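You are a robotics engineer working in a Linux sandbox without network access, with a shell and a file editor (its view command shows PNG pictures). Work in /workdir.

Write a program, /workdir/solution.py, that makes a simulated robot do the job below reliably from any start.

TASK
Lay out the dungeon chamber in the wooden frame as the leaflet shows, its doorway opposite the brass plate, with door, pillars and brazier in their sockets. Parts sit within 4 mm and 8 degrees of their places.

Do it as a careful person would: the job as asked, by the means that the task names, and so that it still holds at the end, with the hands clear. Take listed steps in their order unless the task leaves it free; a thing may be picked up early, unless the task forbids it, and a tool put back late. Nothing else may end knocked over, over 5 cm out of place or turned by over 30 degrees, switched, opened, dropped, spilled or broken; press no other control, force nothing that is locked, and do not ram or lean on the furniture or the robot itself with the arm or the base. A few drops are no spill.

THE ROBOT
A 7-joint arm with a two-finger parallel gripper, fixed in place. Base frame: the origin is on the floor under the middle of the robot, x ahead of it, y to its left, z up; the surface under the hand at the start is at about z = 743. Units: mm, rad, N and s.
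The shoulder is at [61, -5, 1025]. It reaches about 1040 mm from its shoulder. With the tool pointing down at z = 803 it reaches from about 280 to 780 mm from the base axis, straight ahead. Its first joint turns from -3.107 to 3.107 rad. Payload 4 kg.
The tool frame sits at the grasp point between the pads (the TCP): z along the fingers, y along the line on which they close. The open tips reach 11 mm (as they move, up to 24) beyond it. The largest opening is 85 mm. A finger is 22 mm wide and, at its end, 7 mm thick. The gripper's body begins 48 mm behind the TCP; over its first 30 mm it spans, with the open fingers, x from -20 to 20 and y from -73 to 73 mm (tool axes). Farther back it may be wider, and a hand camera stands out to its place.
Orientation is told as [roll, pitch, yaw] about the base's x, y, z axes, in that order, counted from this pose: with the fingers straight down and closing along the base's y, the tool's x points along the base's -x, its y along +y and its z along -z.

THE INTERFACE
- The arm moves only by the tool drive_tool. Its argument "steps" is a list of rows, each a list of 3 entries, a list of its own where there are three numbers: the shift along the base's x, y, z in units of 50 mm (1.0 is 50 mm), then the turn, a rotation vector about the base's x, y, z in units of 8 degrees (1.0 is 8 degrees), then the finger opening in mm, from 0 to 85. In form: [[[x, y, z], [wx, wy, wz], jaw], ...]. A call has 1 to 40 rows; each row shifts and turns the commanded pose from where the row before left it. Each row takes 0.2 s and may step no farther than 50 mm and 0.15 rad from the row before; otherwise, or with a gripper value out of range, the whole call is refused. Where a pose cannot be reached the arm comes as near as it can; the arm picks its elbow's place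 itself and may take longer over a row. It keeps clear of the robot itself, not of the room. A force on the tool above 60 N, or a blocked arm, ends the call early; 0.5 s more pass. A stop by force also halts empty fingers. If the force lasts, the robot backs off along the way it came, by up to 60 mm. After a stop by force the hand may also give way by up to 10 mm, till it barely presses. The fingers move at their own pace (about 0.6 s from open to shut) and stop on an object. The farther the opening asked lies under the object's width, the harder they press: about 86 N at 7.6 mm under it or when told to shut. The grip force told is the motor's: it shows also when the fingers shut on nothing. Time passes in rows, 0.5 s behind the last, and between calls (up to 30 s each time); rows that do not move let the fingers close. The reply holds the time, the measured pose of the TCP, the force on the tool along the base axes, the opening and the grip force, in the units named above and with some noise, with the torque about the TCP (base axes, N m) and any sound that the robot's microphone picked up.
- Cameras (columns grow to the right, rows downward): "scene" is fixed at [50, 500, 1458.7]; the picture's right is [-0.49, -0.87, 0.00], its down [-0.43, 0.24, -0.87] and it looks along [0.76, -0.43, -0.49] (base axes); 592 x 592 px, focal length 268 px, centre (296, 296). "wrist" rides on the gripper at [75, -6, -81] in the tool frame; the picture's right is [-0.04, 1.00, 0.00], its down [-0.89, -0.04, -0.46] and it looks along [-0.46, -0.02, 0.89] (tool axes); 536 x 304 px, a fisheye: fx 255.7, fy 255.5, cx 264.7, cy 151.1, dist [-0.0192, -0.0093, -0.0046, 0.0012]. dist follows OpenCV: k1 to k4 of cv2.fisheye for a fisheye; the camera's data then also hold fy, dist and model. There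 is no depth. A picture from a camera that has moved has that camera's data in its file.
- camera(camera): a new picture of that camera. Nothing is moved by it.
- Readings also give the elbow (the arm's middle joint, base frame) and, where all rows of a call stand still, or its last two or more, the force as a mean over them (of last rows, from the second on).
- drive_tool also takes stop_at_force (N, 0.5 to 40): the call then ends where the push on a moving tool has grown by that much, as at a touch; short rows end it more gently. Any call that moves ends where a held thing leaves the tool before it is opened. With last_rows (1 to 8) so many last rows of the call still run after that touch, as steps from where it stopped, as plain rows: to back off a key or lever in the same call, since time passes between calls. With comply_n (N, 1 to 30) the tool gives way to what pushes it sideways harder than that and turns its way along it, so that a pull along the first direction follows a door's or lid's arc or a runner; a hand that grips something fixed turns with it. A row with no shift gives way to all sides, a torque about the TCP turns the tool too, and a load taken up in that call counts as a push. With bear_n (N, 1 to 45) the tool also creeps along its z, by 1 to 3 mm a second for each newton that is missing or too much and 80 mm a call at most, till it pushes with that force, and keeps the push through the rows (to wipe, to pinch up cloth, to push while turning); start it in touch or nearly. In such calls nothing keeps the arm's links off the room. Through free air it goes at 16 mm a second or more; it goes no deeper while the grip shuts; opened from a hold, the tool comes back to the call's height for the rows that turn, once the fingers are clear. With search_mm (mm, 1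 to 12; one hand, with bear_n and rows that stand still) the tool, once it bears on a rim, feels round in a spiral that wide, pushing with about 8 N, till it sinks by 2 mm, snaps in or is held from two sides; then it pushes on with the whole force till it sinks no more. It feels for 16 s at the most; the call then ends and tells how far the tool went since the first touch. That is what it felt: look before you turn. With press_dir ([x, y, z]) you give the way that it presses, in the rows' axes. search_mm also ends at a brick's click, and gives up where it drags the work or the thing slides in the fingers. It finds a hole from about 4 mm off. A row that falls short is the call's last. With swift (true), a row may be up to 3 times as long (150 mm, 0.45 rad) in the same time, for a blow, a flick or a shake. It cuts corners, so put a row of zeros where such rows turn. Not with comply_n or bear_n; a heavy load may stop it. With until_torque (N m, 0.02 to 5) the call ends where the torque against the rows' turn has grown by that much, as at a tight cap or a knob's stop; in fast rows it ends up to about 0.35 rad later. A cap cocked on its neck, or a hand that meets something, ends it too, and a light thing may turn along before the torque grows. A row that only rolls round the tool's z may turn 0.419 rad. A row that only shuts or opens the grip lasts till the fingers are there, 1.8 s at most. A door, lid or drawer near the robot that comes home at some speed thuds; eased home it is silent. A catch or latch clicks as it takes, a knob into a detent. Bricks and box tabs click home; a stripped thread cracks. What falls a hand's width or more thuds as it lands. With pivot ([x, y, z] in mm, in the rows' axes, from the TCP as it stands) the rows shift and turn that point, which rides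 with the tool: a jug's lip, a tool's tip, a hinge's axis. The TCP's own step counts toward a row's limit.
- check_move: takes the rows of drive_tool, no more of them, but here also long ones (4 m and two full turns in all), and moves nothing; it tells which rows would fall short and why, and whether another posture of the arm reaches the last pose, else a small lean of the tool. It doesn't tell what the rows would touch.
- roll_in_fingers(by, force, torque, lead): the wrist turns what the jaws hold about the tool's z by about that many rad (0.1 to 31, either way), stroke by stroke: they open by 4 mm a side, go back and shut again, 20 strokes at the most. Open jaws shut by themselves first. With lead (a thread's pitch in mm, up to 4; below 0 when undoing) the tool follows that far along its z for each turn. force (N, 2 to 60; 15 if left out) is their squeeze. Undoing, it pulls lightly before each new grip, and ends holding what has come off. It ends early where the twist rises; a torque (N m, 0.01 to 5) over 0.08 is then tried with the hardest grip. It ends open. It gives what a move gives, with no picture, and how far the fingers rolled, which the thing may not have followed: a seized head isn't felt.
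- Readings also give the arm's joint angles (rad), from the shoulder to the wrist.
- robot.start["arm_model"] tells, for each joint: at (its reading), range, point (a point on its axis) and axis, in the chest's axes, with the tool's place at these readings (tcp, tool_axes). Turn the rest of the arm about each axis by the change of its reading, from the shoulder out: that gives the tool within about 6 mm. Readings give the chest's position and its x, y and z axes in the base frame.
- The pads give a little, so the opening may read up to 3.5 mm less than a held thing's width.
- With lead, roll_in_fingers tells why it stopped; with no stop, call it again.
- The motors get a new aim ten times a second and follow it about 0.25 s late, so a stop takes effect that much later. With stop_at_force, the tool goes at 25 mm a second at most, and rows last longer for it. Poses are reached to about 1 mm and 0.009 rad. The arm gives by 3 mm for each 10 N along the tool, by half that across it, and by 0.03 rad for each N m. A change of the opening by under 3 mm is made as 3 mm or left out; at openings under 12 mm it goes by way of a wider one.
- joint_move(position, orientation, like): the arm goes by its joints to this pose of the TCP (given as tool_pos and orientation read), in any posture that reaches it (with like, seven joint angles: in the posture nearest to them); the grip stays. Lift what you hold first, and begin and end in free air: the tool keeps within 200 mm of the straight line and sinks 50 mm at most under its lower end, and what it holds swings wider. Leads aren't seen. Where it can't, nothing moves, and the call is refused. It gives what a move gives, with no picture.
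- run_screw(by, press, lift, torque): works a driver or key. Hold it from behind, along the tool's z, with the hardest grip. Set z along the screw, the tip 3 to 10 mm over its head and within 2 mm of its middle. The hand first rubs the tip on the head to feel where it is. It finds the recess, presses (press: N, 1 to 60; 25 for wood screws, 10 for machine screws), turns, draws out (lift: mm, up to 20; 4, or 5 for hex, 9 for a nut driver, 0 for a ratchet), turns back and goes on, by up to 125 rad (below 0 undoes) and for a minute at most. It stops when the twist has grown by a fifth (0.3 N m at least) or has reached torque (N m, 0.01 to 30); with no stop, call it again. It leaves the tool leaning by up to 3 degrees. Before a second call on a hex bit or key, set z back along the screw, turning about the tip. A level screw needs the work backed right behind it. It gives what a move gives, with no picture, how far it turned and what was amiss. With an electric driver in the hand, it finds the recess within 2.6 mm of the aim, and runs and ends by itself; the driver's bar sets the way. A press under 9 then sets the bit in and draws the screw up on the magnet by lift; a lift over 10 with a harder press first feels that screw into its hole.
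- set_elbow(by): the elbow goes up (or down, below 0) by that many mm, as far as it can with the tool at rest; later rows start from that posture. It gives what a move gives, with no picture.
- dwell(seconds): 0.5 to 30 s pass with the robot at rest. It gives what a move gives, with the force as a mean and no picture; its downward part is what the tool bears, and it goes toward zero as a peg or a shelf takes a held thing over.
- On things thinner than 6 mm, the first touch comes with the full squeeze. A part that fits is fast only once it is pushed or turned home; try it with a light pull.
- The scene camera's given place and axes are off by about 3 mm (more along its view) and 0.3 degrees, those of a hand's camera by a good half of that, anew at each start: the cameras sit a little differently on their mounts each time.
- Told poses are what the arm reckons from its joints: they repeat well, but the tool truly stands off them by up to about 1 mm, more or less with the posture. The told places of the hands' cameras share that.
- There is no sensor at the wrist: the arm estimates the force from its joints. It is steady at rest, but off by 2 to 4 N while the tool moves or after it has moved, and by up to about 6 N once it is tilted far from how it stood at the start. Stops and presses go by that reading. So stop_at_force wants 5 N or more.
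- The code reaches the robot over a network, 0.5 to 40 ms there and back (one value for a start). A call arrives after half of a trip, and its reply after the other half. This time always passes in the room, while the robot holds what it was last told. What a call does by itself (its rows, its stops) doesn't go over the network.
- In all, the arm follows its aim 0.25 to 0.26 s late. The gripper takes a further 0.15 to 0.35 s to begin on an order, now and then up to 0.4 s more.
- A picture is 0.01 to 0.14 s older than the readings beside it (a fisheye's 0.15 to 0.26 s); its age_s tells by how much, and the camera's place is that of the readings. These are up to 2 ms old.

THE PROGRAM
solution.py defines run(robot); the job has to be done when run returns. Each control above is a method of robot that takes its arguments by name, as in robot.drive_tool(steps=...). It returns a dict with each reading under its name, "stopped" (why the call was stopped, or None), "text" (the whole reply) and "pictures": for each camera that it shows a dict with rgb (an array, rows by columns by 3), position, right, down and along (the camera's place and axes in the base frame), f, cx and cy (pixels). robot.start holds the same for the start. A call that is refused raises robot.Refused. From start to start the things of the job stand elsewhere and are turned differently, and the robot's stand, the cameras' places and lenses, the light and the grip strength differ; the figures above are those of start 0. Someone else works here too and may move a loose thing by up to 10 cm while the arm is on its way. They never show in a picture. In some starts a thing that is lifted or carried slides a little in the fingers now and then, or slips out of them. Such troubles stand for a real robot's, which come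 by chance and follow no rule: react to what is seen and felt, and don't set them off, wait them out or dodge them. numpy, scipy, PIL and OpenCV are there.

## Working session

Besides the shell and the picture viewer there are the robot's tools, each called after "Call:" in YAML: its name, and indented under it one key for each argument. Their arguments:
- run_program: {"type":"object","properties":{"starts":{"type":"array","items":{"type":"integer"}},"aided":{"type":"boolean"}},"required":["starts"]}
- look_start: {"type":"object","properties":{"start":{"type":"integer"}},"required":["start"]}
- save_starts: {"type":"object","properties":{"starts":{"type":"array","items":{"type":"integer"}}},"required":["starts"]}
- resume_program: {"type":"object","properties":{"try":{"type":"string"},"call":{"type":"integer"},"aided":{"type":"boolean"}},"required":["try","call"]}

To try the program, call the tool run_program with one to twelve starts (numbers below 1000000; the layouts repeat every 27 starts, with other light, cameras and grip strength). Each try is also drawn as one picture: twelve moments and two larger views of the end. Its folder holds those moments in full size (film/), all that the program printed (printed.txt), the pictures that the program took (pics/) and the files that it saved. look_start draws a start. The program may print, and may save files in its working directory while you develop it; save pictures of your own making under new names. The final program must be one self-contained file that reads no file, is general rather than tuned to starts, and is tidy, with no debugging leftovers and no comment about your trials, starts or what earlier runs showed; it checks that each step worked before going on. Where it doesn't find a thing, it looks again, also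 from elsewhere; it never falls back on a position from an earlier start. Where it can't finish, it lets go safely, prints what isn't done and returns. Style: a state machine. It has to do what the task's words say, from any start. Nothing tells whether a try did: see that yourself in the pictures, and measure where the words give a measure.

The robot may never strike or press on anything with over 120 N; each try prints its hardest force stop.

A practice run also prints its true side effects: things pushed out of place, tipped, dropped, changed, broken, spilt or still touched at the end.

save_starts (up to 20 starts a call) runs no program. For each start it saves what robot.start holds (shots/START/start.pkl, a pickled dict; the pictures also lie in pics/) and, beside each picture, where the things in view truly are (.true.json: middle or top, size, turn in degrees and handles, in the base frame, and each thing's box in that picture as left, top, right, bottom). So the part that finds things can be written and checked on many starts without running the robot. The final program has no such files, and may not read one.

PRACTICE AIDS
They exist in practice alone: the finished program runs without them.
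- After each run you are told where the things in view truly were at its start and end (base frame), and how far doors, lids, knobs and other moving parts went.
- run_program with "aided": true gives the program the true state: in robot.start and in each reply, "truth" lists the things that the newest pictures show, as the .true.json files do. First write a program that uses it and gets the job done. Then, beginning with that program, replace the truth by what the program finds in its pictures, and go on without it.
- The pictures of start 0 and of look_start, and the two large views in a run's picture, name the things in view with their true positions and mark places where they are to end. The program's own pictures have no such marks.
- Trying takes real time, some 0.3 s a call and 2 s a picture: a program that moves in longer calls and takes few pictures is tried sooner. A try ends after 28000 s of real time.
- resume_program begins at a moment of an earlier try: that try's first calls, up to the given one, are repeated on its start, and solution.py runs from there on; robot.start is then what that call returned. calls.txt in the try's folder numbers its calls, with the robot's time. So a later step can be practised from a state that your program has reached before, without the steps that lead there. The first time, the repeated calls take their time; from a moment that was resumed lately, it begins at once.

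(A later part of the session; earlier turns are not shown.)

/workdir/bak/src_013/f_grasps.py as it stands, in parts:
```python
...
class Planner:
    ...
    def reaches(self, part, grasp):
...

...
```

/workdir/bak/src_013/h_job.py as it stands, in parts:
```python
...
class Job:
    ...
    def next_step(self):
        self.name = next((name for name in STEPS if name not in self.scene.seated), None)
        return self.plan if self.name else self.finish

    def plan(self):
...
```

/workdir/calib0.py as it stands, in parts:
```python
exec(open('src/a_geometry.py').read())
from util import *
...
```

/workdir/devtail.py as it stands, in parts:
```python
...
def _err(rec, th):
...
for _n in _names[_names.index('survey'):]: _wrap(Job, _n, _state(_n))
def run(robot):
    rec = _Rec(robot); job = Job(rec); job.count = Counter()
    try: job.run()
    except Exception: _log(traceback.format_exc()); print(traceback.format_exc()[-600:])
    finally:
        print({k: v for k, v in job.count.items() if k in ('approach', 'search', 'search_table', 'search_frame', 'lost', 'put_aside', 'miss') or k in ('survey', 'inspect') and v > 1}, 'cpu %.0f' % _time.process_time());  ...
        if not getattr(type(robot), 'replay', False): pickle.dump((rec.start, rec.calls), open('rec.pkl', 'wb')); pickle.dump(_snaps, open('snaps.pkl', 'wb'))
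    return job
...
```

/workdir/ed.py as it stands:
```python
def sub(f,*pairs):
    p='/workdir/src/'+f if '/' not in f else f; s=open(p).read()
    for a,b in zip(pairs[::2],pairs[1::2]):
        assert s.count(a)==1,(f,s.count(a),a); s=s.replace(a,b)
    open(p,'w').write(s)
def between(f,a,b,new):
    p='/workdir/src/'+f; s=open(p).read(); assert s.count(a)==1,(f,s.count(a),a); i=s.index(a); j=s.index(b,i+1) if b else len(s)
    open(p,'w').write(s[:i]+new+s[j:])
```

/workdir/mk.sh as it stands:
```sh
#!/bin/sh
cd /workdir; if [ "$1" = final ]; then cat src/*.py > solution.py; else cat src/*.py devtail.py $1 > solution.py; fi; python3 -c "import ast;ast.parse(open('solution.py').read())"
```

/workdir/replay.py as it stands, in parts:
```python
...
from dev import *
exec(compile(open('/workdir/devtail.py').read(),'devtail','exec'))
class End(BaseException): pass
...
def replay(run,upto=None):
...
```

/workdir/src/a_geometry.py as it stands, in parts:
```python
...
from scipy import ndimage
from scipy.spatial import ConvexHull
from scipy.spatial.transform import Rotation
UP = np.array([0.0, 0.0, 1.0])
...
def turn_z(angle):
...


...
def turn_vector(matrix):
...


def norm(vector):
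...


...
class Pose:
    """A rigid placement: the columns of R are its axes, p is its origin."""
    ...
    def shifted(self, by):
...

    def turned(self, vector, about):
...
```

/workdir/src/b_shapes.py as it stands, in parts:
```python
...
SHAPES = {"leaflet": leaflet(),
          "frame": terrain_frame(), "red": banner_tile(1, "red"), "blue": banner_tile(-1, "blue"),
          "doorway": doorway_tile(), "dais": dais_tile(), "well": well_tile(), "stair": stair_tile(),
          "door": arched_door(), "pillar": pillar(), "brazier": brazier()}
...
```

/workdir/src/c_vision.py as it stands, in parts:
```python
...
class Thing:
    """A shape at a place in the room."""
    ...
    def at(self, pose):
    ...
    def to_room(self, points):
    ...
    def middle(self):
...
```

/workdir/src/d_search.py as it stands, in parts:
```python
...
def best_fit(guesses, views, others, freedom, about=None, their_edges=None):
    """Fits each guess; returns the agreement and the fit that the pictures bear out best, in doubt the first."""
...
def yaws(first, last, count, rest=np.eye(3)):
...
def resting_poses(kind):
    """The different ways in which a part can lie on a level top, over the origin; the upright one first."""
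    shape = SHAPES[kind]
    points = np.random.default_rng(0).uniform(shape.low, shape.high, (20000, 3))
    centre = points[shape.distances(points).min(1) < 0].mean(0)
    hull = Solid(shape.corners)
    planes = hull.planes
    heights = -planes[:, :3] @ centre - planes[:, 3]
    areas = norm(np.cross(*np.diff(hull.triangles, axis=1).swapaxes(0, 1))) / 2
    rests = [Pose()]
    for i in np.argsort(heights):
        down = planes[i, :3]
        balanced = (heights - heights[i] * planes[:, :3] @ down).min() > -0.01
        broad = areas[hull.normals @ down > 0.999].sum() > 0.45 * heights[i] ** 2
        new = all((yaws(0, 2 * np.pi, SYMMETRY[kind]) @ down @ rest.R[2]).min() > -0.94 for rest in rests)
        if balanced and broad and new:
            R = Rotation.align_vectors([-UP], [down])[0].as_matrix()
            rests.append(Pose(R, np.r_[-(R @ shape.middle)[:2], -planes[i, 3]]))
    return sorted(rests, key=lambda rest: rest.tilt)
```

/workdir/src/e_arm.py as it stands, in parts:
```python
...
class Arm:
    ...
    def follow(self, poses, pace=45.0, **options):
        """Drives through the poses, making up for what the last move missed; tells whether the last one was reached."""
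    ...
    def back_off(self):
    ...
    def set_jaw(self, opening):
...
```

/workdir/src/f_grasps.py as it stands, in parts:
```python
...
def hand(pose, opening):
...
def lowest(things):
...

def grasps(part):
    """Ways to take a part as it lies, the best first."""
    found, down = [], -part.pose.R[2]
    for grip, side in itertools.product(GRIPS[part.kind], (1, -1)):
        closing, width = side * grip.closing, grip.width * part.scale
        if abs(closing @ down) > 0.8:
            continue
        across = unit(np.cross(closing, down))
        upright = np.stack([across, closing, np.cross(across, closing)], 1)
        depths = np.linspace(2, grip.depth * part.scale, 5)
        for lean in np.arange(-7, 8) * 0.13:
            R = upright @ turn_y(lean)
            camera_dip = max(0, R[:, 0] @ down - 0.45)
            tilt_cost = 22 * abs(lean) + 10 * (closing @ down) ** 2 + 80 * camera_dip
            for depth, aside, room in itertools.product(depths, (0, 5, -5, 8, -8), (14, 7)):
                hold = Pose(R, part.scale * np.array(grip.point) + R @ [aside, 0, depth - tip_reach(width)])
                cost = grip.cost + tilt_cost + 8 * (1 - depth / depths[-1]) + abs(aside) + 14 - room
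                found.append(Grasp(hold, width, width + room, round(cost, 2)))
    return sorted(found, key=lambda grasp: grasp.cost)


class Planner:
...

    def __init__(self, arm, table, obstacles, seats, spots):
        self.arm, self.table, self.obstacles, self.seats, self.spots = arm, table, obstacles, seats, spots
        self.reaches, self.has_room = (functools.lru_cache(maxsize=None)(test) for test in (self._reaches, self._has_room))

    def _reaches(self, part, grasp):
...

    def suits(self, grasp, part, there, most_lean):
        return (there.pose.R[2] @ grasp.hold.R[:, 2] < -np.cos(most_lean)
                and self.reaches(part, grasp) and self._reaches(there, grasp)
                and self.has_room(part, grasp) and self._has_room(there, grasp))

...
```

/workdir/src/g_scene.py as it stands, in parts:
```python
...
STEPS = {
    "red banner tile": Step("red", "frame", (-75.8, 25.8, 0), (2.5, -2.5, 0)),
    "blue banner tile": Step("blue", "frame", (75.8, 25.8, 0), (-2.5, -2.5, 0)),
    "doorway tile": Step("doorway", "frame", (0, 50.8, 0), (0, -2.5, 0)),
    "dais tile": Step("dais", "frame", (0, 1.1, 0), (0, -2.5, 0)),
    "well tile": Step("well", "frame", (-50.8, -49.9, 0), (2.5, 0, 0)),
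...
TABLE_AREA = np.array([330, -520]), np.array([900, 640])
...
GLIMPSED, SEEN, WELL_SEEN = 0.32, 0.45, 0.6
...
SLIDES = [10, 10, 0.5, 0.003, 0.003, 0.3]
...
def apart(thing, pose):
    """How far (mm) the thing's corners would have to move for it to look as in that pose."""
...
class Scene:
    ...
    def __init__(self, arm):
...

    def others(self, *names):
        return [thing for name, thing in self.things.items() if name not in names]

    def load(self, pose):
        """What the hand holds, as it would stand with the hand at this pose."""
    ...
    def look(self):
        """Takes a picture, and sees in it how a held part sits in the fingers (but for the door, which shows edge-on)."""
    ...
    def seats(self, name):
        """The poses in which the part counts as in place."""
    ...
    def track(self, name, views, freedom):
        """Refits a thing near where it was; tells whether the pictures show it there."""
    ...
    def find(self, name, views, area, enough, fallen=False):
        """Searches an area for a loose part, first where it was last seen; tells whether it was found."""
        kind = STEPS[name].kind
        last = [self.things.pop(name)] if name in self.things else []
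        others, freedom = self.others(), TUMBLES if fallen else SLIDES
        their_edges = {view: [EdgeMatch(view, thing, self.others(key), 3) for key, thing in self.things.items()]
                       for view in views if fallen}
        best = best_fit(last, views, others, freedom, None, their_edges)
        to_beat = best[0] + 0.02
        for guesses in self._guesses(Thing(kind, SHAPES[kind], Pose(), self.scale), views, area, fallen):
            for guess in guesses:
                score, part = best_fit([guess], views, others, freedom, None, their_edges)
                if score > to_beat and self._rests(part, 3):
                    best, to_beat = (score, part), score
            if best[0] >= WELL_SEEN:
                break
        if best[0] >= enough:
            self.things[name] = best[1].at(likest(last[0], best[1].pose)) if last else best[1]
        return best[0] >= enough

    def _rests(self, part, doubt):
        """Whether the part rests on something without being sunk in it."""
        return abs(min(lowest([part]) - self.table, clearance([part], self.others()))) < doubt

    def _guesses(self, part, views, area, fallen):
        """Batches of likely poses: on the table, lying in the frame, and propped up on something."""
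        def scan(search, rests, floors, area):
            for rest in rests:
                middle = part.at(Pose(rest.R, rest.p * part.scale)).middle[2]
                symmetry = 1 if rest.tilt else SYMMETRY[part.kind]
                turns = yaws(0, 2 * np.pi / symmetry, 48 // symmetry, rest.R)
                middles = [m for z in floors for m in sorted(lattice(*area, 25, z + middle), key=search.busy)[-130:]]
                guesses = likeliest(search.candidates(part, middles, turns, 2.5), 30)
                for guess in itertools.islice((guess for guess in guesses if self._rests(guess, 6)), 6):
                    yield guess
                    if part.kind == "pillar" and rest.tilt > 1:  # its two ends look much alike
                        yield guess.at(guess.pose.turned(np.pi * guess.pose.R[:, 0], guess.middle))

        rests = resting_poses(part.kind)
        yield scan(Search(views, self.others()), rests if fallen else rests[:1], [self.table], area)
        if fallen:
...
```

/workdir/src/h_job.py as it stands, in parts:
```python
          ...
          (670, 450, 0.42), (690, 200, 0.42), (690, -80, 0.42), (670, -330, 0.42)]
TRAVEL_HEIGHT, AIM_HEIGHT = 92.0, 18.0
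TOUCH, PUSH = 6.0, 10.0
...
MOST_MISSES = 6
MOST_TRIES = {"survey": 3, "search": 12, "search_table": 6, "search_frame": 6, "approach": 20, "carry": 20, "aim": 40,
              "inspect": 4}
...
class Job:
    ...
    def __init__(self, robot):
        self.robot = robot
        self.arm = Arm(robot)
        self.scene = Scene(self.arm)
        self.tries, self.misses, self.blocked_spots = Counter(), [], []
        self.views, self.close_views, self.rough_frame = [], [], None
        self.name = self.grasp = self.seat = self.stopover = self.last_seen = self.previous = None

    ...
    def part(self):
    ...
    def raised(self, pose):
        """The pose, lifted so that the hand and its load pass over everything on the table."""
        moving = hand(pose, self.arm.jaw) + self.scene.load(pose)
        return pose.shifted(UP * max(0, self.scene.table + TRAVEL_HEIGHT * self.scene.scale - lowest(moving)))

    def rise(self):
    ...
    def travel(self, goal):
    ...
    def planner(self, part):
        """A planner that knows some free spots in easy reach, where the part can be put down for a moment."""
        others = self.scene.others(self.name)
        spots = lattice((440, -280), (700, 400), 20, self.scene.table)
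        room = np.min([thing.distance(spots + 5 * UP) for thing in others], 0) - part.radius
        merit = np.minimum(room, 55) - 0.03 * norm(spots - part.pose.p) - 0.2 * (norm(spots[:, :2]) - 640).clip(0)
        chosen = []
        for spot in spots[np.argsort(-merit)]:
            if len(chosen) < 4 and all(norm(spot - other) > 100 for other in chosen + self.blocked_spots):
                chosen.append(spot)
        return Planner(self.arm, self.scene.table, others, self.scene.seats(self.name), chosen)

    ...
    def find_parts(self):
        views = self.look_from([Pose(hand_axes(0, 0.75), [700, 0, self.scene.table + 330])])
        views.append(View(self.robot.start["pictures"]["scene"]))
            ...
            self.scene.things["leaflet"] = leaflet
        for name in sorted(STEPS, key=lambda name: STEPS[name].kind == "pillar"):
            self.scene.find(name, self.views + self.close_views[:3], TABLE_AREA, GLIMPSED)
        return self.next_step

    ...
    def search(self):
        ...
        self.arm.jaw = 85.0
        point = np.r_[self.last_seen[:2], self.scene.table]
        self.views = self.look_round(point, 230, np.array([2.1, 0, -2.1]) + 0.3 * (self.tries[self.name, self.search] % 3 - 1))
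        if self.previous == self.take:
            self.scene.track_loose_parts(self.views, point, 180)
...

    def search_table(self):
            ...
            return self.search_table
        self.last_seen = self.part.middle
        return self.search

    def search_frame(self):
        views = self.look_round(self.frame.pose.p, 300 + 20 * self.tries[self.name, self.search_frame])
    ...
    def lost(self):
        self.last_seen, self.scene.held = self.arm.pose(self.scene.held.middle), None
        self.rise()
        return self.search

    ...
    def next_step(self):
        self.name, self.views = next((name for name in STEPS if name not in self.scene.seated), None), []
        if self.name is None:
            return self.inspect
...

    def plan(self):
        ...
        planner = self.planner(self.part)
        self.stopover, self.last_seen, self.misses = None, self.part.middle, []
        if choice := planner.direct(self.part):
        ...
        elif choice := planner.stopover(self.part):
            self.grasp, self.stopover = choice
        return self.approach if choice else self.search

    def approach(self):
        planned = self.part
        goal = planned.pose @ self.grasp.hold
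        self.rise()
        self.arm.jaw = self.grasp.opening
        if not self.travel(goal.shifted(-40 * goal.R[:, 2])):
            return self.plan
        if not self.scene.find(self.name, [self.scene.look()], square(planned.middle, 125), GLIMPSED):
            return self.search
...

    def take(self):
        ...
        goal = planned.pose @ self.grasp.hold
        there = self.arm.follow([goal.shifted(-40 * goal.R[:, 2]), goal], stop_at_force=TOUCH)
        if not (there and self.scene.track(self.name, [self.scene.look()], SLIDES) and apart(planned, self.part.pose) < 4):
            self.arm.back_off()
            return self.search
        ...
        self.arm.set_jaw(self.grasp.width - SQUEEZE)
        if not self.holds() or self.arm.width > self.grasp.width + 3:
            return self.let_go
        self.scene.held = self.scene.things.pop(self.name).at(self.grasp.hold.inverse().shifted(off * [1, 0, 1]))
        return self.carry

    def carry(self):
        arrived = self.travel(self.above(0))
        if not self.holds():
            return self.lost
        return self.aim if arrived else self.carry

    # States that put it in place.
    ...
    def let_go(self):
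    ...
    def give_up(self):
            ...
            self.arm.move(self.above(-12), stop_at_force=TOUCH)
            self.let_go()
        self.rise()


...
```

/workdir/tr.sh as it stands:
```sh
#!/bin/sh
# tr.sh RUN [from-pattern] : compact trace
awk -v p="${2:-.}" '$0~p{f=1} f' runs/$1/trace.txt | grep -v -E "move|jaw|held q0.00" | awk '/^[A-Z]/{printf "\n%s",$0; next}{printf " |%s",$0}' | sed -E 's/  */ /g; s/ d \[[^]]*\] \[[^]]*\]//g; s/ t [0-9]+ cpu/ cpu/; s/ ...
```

```bash
cd /workdir && cat > e1.py <<'E'
from ed import *
sub('a_geometry.py','from scipy.spatial import ConvexHull','from scipy.optimize import linear_sum_assignment\nfrom scipy.spatial import ConvexHull')
sub('d_search.py','> 0.45 * heights[i] ** 2','> 0.42 * heights[i] ** 2')
sub('f_grasps.py','''def grasps(part):''','''def highest(thing):
    return thing.to_room(thing.shape.corners)[:, 2].max()


def grasps(part):''',
'''    def __init__(self, arm, table, obstacles, seats, spots):
        self.arm, self.table, self.obstacles, self.seats, self.spots = arm, table, obstacles, seats, spots
''','''    def __init__(self, arm, table, obstacles, seats, spots, failed_holds):
        self.arm, self.table, self.obstacles, self.seats, self.spots = arm, table, obstacles, seats, spots
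        self.failed_holds = failed_holds
''',
'''    def suits(self, grasp, part, there, most_lean):
        return (there.pose.R[2] @ grasp.hold.R[:, 2] < -np.cos(most_lean)
                and self.reaches(part, grasp) and self._reaches(there, grasp)
''','''    def _untried(self, part, grasp):
        pose = part.pose @ grasp.hold
        return all(norm(pose.p - old.p) > 7 or norm(turn_vector(pose.R @ old.R.T)) > 0.2 for old in self.failed_holds)

    def suits(self, grasp, part, there, most_lean):
        return (there.pose.R[2] @ grasp.hold.R[:, 2] < -np.cos(most_lean)
                and self.reaches(part, grasp) and self._reaches(there, grasp) and self._untried(part, grasp)
''')
sub('g_scene.py','''                    if part.kind == "pillar" and rest.tilt > 1:  # its two ends look much alike
                        yield guess.at(guess.pose.turned(np.pi * guess.pose.R[:, 0], guess.middle))
''','''                    if part.kind == "pillar" and rest.tilt > 1:  # its two ends look much alike
                        yield guess.at(guess.pose.turned(np.pi * guess.pose.R[:, 0], guess.middle))
                    elif rest.tilt > 2:  # and so do those of a tile's underside
                        yield guess.at(guess.pose @ Pose(turn_z(np.pi)))
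''',
'''    def _rests(self, part, doubt):''','''    def tell_tiles_apart(self, views):
        """The tiles' slabs are all alike, so one can pass for another: shares out their places as suits them all best."""
        names = [name for name, step in STEPS.items() if step.host == "frame" and name not in self.seated]
        places = [self.things.pop(name) for name in names if name in self.things]
        scores, fits = np.zeros((len(names), len(places))), {}
        for (i, name), (j, place) in itertools.product(enumerate(names), enumerate(places)):
            guesses = [self.model(name).at(place.pose @ Pose(R)) for R in yaws(0, 2 * np.pi, 4)]
            scores[i, j], fits[i, j] = best_fit(guesses, views, self.others() + places[:j] + places[j + 1:], SLIDES)
        for i, j in zip(*linear_sum_assignment(scores, maximize=True)):
            self.things[names[i]] = fits[i, j]

    def _rests(self, part, doubt):''',
'''        kind = STEPS[name].kind
        last =''','''        last =''',
'''self._guesses(Thing(kind, SHAPES[kind], Pose(), self.scale), views, area, fallen)''','''self._guesses(self.model(name), views, area, fallen)''',
'''    def others(self, *names):''','''    def model(self, name):
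        kind = STEPS[name].kind
        return Thing(kind, SHAPES[kind], Pose(), self.scale)

    def others(self, *names):''')
sub('h_job.py',
'TRAVEL_HEIGHT, AIM_HEIGHT = 92.0, 18.0','TRAVEL_HEIGHT, HEADROOM, AIM_HEIGHT = 92.0, 18.0, 18.0',
'''"search": 12, "search_table": 6, "search_frame": 6, "approach": 20, "carry": 20, "aim": 40,''',
'''"search": 20, "search_table": 6, "search_frame": 6, "approach": 30, "carry": 30, "aim": 60,''',
'self.tries, self.misses, self.blocked_spots = Counter(), [], []','self.tries, self.misses, self.blocked_spots, self.failed_holds = Counter(), [], [], []',
'''        moving = hand(pose, self.arm.jaw) + self.scene.load(pose)
        return pose.shifted(UP * max(0, self.scene.table + TRAVEL_HEIGHT * self.scene.scale - lowest(moving)))
''','''        level = self.scene.table + TRAVEL_HEIGHT * self.scene.scale
        if self.last_seen:
            level = max(level, highest(self.last_seen) + HEADROOM)
        return pose.shifted(UP * max(0, level - lowest(hand(pose, self.arm.jaw) + self.scene.load(pose))))
''',
'self.scene.seats(self.name), chosen)','self.scene.seats(self.name), chosen, self.failed_holds)',
'''        for name in sorted(STEPS, key=lambda name: STEPS[name].kind == "pillar"):
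            self.scene.find(name, self.views + self.close_views[:3], TABLE_AREA, GLIMPSED)
''','''        views = self.views + self.close_views[:3]
        for name in sorted(STEPS, key=lambda name: STEPS[name].kind == "pillar"):
            self.scene.find(name, views, TABLE_AREA, GLIMPSED)
        self.scene.tell_tiles_apart(views)
''',
'point = np.r_[self.last_seen[:2], self.scene.table]','point = np.r_[self.last_seen.middle[:2], self.scene.table]',
'''        self.last_seen = self.part.middle
        return self.search

    def search_frame''','''        self.last_seen = self.part
        return self.search

    def search_frame''',
'''        self.last_seen, self.scene.held = self.arm.pose(self.scene.held.middle), None
''','''        part, = self.scene.load(self.arm.pose)
        self.last_seen, self.scene.held = part.at(part.pose.shifted((self.scene.table - lowest([part])) * UP)), None
''',
'''        self.name, self.views = next((name for name in STEPS if name not in self.scene.seated), None), []
''','''        self.name = next((name for name in STEPS if name not in self.scene.seated), None)
        self.views, self.failed_holds = [], []
''',
'None, self.part.middle, []','None, self.part, []',
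'''            self.grasp, self.stopover = choice
        return self.approach if choice else self.search
''','''            self.grasp, self.stopover = choice
        else:
            self.failed_holds = []
            return self.search
        return self.approach
''',
'''        if not self.travel(goal.shifted(-40 * goal.R[:, 2])):
            return self.plan
''','''        if not self.travel(goal.shifted(-40 * goal.R[:, 2])):
            return self.blocked
''',
'''        there = self.arm.follow([goal.shifted(-40 * goal.R[:, 2]), goal], stop_at_force=TOUCH)
        if not (there and self.scene.track(self.name, [self.scene.look()], SLIDES) and apart(planned, self.part.pose) < 4):
''','''        if not self.arm.follow([goal.shifted(-40 * goal.R[:, 2]), goal], stop_at_force=TOUCH):
            return self.blocked
        if not (self.scene.track(self.name, [self.scene.look()], SLIDES) and apart(planned, self.part.pose) < 4):
''',
'''self.grasp.width + 3:
''','''self.grasp.width + 3:
            self.failed_holds.append(goal)
''',
'''    def carry(self):
''','''    def blocked(self):
        """The hand did not get to the part: it looks again, and will come another way."""
        self.failed_holds.append(self.part.pose @ self.grasp.hold)
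        self.arm.back_off()
        return self.search

    def carry(self):
''',
'''        return self.aim if arrived else self.carry
''','''        if not arrived:
            return self.put_aside if self.previous == self.carry else self.carry
        return self.aim
''',
'if self.previous == self.take:','if self.previous in (self.take, self.blocked):',
'''        self.last_seen = self.part.middle
        self.arm.set_jaw(self.grasp.opening)''','''        self.last_seen = self.part
        self.arm.set_jaw(self.grasp.opening)''',
'''                self.last_seen = self.part.middle
''','''                self.last_seen = self.part
''',
'''            self.let_go()
        self.rise()
''','''            self.let_go()
        self.travel(self.arm.pose.shifted(80 * UP))
''')
E
python3 e1.py && ./mk.sh && grep -n "last_seen" src/h_job.py && cat > t12.py <<'E'
from replay import *
import replay as R
j=replay('023_start58',31)
rec=j.robot; rec.truth=rec.start['truth']
for n,t in j.scene.things.items(): print(n,R._err(rec,t) if n!='leaflet' else '')
print(time.process_time())
E
python3 t12.py
```

```text
34:        self.name = self.grasp = self.seat = self.stopover = self.last_seen = self.previous = None
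61:        if self.last_seen:
62:            level = max(level, highest(self.last_seen) + HEADROOM)
186:        point = np.r_[self.last_seen.middle[:2], self.scene.table]
198:        self.last_seen = self.part
211:        self.last_seen, self.scene.held = part.at(part.pose.shifted((self.scene.table - lowest([part])) * UP)), None
228:        self.stopover, self.last_seen, self.misses = None, self.part, []
339:        self.last_seen = self.part
366:                self.last_seen = self.part
replay ends at 31 camera
frame err [-0.6 -0.1  0.3] yaw -0.2 tilt 0/0
leaflet 
door err [-1.2 -0.5  0.2] yaw -0.0 tilt 0/0
brazier err [ 0.9 -0.2  0.2] yaw -0.5 tilt 0/0
left pillar err [-2.2 -2.5 -0.4] yaw -0.4 tilt 0/0
right pillar err [ 0.9 -1.8 -0.5] yaw 0.1 tilt 0/0
red banner tile err [ 1.4 -2.3  1.3] yaw -0.2 tilt 0/0
blue banner tile err [-0.4 -0.9  1.4] yaw 0.3 tilt 0/0
doorway tile err [-0.9  0.5 -0.2] yaw -0.4 tilt 0/0
dais tile err [-0.6 -0.7  0.2] yaw -0.3 tilt 0/0
well tile err [-0.8 -0.8  0.7] yaw 0.1 tilt 0/0
stair tile err [-0.3  0.7  1.3] yaw -0.2 tilt 0/0
44.475091419
```

Call:
resume_program:
  try: "023_start32"
  call: 87
  aided: true

```text
start 32: the program ran to its end; ended at 258 s after 30 calls; force stops 0; side effects: none; picture: runs/024_start32/film.png
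truly, at the start (base frame, mm): terrain frame middle [640.0, 82.0, 742.0], turned -75.0 degrees; red banner tile middle [790.0, 251.0, 756.0], turned -84.0 degrees; blue banner tile middle [469.0, -192.0, 756.0], turned -91.0 degrees; doorway tile middle [701.0, -147.0, 756.0], turned -120.0 degrees; dais tile middle [546.0, 498.0, 746.0], turned -32.0 degrees; well tile middle [472.0, 251.0, 756.0], turned 110.0 degrees; stair tile middle [568.0, -104.0, 756.0], turned 149.0 degrees; arched door middle [698.0, 429.0, 763.0], turned -100.0 degrees; stone pillar middle [740.0, -243.0, 762.0], turned -68.0 degrees; stone pillar middle [650.0, 324.0, 762.0], turned -74.0 degrees; brazier middle [667.0, -251.0, 756.0], turned -114.0 degrees
truly, at the end (base frame, mm): terrain frame middle [640.0, 82.0, 742.0], turned -75.0 degrees; red banner tile middle [645.0, 164.0, 768.0], turned -74.0 degrees; blue banner tile middle [499.0, -199.0, 756.0], turned -102.0 degrees; doorway tile middle [701.0, -147.0, 756.0], turned -120.0 degrees; dais tile middle [546.0, 498.0, 746.0], turned -32.0 degrees; well tile middle [472.0, 251.0, 756.0], turned 110.0 degrees; stair tile middle [568.0, -104.0, 756.0], turned 149.0 degrees; arched door middle [698.0, 429.0, 763.0], turned -100.0 degrees; stone pillar middle [740.0, -243.0, 762.0], turned -68.0 degrees; stone pillar middle [650.0, 324.0, 762.0], turned -74.0 degrees; brazier middle [667.0, -251.0, 756.0], turned -114.0 degrees; leaflet middle [936.0, -29.0, 873.0], turned -82.0 degrees
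Traceback (most recent call last):
  File "solution.py", line 1745, in run
    try: job.run()
         ~~~~~~~^^
  File "solution.py", line 1337, in run
    state, self.previous = state(), state
                           ~~~~~^^
  File "solution.py", line 1714, in g
    ctx = after(self, *a, **k); next(ctx); r = f(self, *a, **k)
                                               ~^^^^^^^^^^^^^^^
  File "solution.py", line 1466, in find_parts
    views.append(View(self.robot.start["pictures"]["scene"]))
                      ~~~~~~~~~~~~~~~~~~~~~~~~~~~~^^^^^^^^^
KeyError: 'scene'

{} cpu 7
```

```bash
cd /workdir && python3 - <<'E'
from ed import *
sub('/workdir/devtail.py','''def run(robot):
''','''def run(robot):
    for c in ('scene', 'wrist'):
        if c not in robot.start['pictures']: robot.start['pictures'].update(robot.camera(camera=c)['pictures'])
''')
E
./mk.sh; cat mkres.py
```

```text
"""python3 mkres.py RUN PART 'INJECT-dict'  -> builds solution.py that resumes before PART; prints the call number.
INJECT: {part name: [(where, (dx,dy,dz), rotvec), ...]}; where = 'here'|'seat'|(x,y); each entry is used up by one direct carry"""
import sys,os,pickle,re,base64
run,part=sys.argv[1:3]; inject=sys.argv[3] if len(sys.argv)>3 else '{}'
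code='''
_INJECT = %s
_carry = Job.carry
@functools.wraps(_carry)
def _carry2(s):
    if _INJECT.get(s.name) and not s.stopover:
        where, d, rot = _INJECT[s.name].pop(0)
        pose = s.arm.pose if where == 'here' else s.above(0) if where == 'seat' else Pose(s.arm.pose.R, [*where, s.arm.pose.p[2]])
        pose = s.raised(pose.turned(rot, pose.p)); s.travel(pose.shifted(s.frame.pose.R @ d))
        if d[2] < 0: s.arm.move(s.arm.pose.shifted(d[2] * UP), stop_at_force=TOUCH)
        j = s.arm.jaw; s.arm.set_jaw(j + 22); s.arm.set_jaw(j); _log('INJECTED DROP')
        if not s.holds(): return s.lost
    return _carry(s)
Job.carry = _carry2
''' % inject
if run!='-':
    start,C=pickle.load(open(f'runs/{run}/rec.pkl','rb')); S=pickle.load(open(f'runs/{run}/snaps.pkl','rb'))
    call=[int(re.search(r'call (\d+)',l).group(1)) for l in open(f'runs/{run}/trace.txt') if l.startswith(f'PLAN [{part}]')][0]
    s=[s for s in S if s['call']>call][0]; assert C[call-1][0]=='camera'
    st={k:v for k,v in start.items() if k not in('pictures','truth','text')}
    code+='''
import base64
_S, _ST = pickle.loads(base64.b64decode(%r))
_ainit = Arm.__init__
def _ainit2(s, robot):
    real = robot.start; robot.start = _ST; _ainit(s, robot); robot.start = real
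    s._note(robot.dwell(seconds=0.5)); s.aim = s.pose; s.jaw = min(85, s.width)
Arm.__init__ = _ainit2
def survey(s):
    c = s.scene; c.mount = Pose(*_S['mount']); c.cast, c.table, c.scale, c.seated = _S['cast'], _S['table'], _S['scale'], _S['seated']
    c.things = {n: Thing(k, SHAPES[k], Pose(R, p), sc) for n, (k, R, p, sc) in _S['things'].items()}
    return s.next_step
Job.survey = survey
''' % base64.b64encode(pickle.dumps((s,st)))
    print('resume',run,'at call',call)
open('extra.py','w').write(code); os.system('./mk.sh extra.py')
```

Call:
resume_program:
  try: "023_start32"
  call: 87
  aided: true

```text
start 32: the program ran to its end; ended at 903 s after 390 calls; force stops 0; side effects: none; picture: runs/025_start32/film.png
truly, at the start (base frame, mm): terrain frame middle [640.0, 82.0, 742.0], turned -75.0 degrees; red banner tile middle [790.0, 251.0, 756.0], turned -84.0 degrees; blue banner tile middle [469.0, -192.0, 756.0], turned -91.0 degrees; doorway tile middle [701.0, -147.0, 756.0], turned -120.0 degrees; dais tile middle [546.0, 498.0, 746.0], turned -32.0 degrees; well tile middle [472.0, 251.0, 756.0], turned 110.0 degrees; stair tile middle [568.0, -104.0, 756.0], turned 149.0 degrees; arched door middle [698.0, 429.0, 763.0], turned -100.0 degrees; stone pillar middle [740.0, -243.0, 762.0], turned -68.0 degrees; stone pillar middle [650.0, 324.0, 762.0], turned -74.0 degrees; brazier middle [667.0, -251.0, 756.0], turned -114.0 degrees
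truly, at the end (base frame, mm): terrain frame middle [640.0, 82.0, 742.0], turned -75.0 degrees; red banner tile middle [645.0, 165.0, 768.0], turned -74.0 degrees; blue banner tile middle [440.0, 20.0, 756.0], turned 105.0 degrees; doorway tile middle [701.0, -147.0, 756.0], turned -120.0 degrees; dais tile middle [546.0, 498.0, 746.0], turned -32.0 degrees; well tile middle [472.0, 251.0, 756.0], turned 110.0 degrees; stair tile middle [568.0, -104.0, 756.0], turned 149.0 degrees; stone pillar middle [740.0, -243.0, 762.0], turned -68.0 degrees; stone pillar middle [650.0, 324.0, 762.0], turned -74.0 degrees; brazier middle [667.0, -251.0, 756.0], turned -114.0 degrees
Not done: red banner tile, blue banner tile, doorway tile, dais tile, well tile, stair tile, door, left pillar, right pillar, brazier
{'search_table': 1, 'search': 2, 'approach': 18, 'put_aside': 14} cpu 103
```

```bash
cd /workdir && ./tr.sh 025_start32 . 900 | sed -n 5p; ./tr.sh 025_start32 "NEXT_STEP" 230 | sed -E 's/ banner tile//g' | head -60
```

```text
FIND_PARTS [None] call 27 cpu 7 | see red banner tile True q0.47 err [-174. 85.6 -12.9] yaw -85.5 tilt 0/0 | see blue banner tile True q0.44 err [201.6 51.1 -0.9] yaw 72.3 tilt 0/180 | see doorway tile False q0.25 | see dais tile True q0.69 err [-0.2 0.3 -1.7] yaw -0.2 tilt 0/0 | see well tile True q0.42 err [ 95.2 -354.9 -1.3] yaw -141.6 tilt 0/0 | see stair tile False q0.19 | see door True q0.51 err [-0.4 -1.5 -0.6] yaw -0.9 tilt 0/0 | see brazier True q0.61 err [-1.3 -1. -0.5] yaw 0.3 tilt 0/0 | see left pillar True q0.56 err [-0.3 -1.1 -0.4] yaw 0.9 tilt 0/0 | see right pillar True q0.52 err [-0.4 -1.1 -1.4] yaw 1.2 tilt 0/0 | scale 1.038 1.006 mount [1.1 0.4 0.2] [-0.7 2.3 -1.4] leaflet [933.5 -28.9 870.6] -82

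NEXT_STEP [None] call 30 cpu 39
SEARCH_TABLE [red] call 30 cpu 39 | see red True q0.71 err [-146.7 -362.5 -14.5] yaw -28.2 tilt 179/0
SEARCH [red] call 45 cpu 49 | see red True q0.61 err [-146.1 -364.3 -12.9] yaw -28.3 tilt 180/0
PLAN [red] call 51 cpu 58 | cost 45.8 width 51.3 hold [ 0. 29.7 -8.1] stopover [ 459.7 -233.1 784.1] q [0.4 1.1 0. 1.1 0.1 1.6 0.1] tilt 180
APPROACH [red] call 51 cpu 62 | see red True q0.75 err [-147.4 -364.1 -12.1] yaw -28.4 tilt 180/0
TAKE [red] call 53 cpu 63 | see red True q0.61 err [-147.5 -363.8 -12.1] yaw -28.3 tilt 180/0
CARRY [red] call 56 cpu 63
AIM [red] call 58 cpu 63 | held q0.73/0.73 err [-165.4 -384.9 111.6] yaw 16.9 tilt 92/0
AIM [red] call 60 cpu 63 | held q0.76/0.76 err [-164.4 -385.9 32.4] yaw 16.5 tilt 92/0
LOWER [red] call 61 cpu 63 | offset [ 0.2 -1.1 -0.2] F [-0.9 1. 0.4]
LET_GO [red] call 63 cpu 63
CHECK [red] call 65 cpu 63 | see red True q0.73 err [-166.4 -385.1 15.4] yaw 15.8 tilt 92/0
PLAN [red] call 66 cpu 63 | cost 20.0 width 10.2 hold [-19.7 2.8 38.2] stopover [ 460. -240. 732.3] q [ 0.1 1.2 0. 1.1 0.5 1.6 -2.7] tilt 92
APPROACH [red] call 66 cpu 63 | see red True q0.34 err [-166.8 -385.7 15.3] yaw 13.2 tilt 92/0
TAKE [red] call 70 cpu 64 | see red False q0.30 err [-166.8 -385.7 15.3] yaw 13.2 tilt 92/0
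SEARCH [red] call 73 cpu 64 | see stair tile True q0.84 err [-0.5 0. -1.9] yaw -0.7 tilt 0/0 | see red True q0.37 err [-167.8 -385.8 16.5] yaw 16.1 tilt 92/0 | see red True q0.54 err [-167.9 -38
PLAN [red] call 80 cpu 77 | cost 25.0 width 10.2 hold [-19.7 3.7 41.4] stopover [ 460. -240. 732.3] q [ 0.1 1.2 0. 0.9 0.5 1.7 -2.6] tilt 92
APPROACH [red] call 80 cpu 78 | see red True q0.65 err [-167.8 -384.7 16.2] yaw -163.7 tilt 92/0
TAKE [red] call 83 cpu 78 | see red True q0.59 err [-167.9 -385.3 15.7] yaw -164.0 tilt 92/0
CARRY [red] call 86 cpu 78
AIM [red] call 88 cpu 78 | held q0.62/0.63 err [-184.8 -404.3 108.9] yaw -164.5 tilt 1/0
AIM [red] call 90 cpu 79 | held q0.58/0.58 err [-185.5 -404.5 4.9] yaw -164.2 tilt 0/0
LOWER [red] call 91 cpu 79 | offset [0.1 0.9 0. ] F [-0.8 1. 1.1]
LET_GO [red] call 93 cpu 79
CHECK [red] call 95 cpu 79 | see red True q0.51 err [-184.3 -405. -12.1] yaw -163.4 tilt 0/0
PLAN [red] call 96 cpu 79 | cost 0.0 width 10.2 hold [-19.7 5.2 39. ] stopover None q [ 0.6 0.8 0. 1.7 -0. 0.7 -2. ] tilt 0
APPROACH [red] call 96 cpu 79 | see red True q0.51 err [-184.4 -404.6 -12.2] yaw -163.4 tilt 0/0
TAKE [red] call 99 cpu 79 | see red True q0.56 err [-184.9 -405.1 -12.6] yaw -163.5 tilt 0/0
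CARRY [red] call 102 cpu 79
AIM [red] call 104 cpu 79 | held q0.47/0.48 err [ 1.1 0.9 81.3] yaw -1.6 tilt 0/0 | see frame True q0.78 err [-0.3 0.3 1. ] yaw 0.0 tilt 0/0
PUT_ASIDE [red] call 106 cpu 80
CARRY [red] call 107 cpu 80
AIM [red] call 108 cpu 80 | held q0.54/0.55 err [-205.5 -144.6 81.5] yaw -0.7 tilt 1/0
AIM [red] call 110 cpu 80 | held q0.54/0.55 err [-204. -145.4 5.7] yaw -0.7 tilt 0/0
LOWER [red] call 111 cpu 80 | offset [0. 0.2 5.7] F [-0.8 -0.2 1.2]
LET_GO [red] call 113 cpu 80
CHECK [red] call 115 cpu 80 | see red True q0.50 err [-206.3 -144.9 -12.3] yaw 1.1 tilt 0/0
PLAN [red] call 116 cpu 80 | cost 0.0 width 10.2 hold [-19.7 5.2 39. ] stopover None q [-0.1 0.6 0. 2.1 -0. 0.4 0.2] tilt 0
APPROACH [red] call 116 cpu 80 | see red True q0.47 err [-206.7 -145.4 -12.4] yaw 1.1 tilt 0/0
TAKE [red] call 119 cpu 81 | see red True q0.56 err [-206.5 -145. -12.3] yaw 0.8 tilt 0/0
CARRY [red] call 122 cpu 81
AIM [red] call 124 cpu 81 | held q0.47/0.52 err [-0.4 1. 74.7] yaw -1.3 tilt 2/0 | see frame True q0.75 err [-0.3 1.2 1.5] yaw 0.3 tilt 0/0
PUT_ASIDE [red] call 126 cpu 81
CARRY [red] call 127 cpu 81
AIM [red] call 128 cpu 81 | held q0.53/0.53 err [-205.5 -145.7 81.7] yaw -0.7 tilt 0/0
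AIM [red] call 130 cpu 82 | held q0.54/0.55 err [-204.2 -145. 5.2] yaw -0.7 tilt 1/0
LOWER [red] call 131 cpu 82 | offset [-0.1 0.6 -6.4] F [ 0. -0.9 0.5]
LET_GO [red] call 133 cpu 82
CHECK [red] call 135 cpu 82 | see red True q0.51 err [-203.6 -144.8 -12.3] yaw -0.4 tilt 0/0
PLAN [red] call 136 cpu 82 | cost 0.0 width 10.2 hold [-19.7 5.2 39. ] stopover None q [-0.1 0.6 0. 2.1 -0. 0.4 0.2] tilt 0
APPROACH [red] call 136 cpu 82 | see red True q0.44 err [-203.4 -145.2 -12.4] yaw -0.4 tilt 0/0
TAKE [red] call 139 cpu 83 | see red True q0.55 err [-203.3 -145.2 -12.3] yaw -0.4 tilt 0/0
CARRY [red] call 142 cpu 83
AIM [red] call 144 cpu 83 | held q0.45/0.47 err [-0.3 1.2 81.1] yaw -1.1 tilt 0/0 | see frame True q0.75 err [0.7 1.4 0.1] yaw 0.2 tilt 0/0
PUT_ASIDE [red] call 146 cpu 83
CARRY [red] call 147 cpu 83
AIM [red] call 148 cpu 83 | held q0.51/0.53 err [-204.7 -145. 82.2] yaw -0.9 tilt 0/0
AIM [red] call 150 cpu 83 | held q0.52/0.53 err [-205.3 -144.8 6.5] yaw -0.9 tilt 0/0
LOWER [red] call 151 cpu 83 | offset [0.1 0.9 1.1] F [-1.4 -0.3 -0.2]
```

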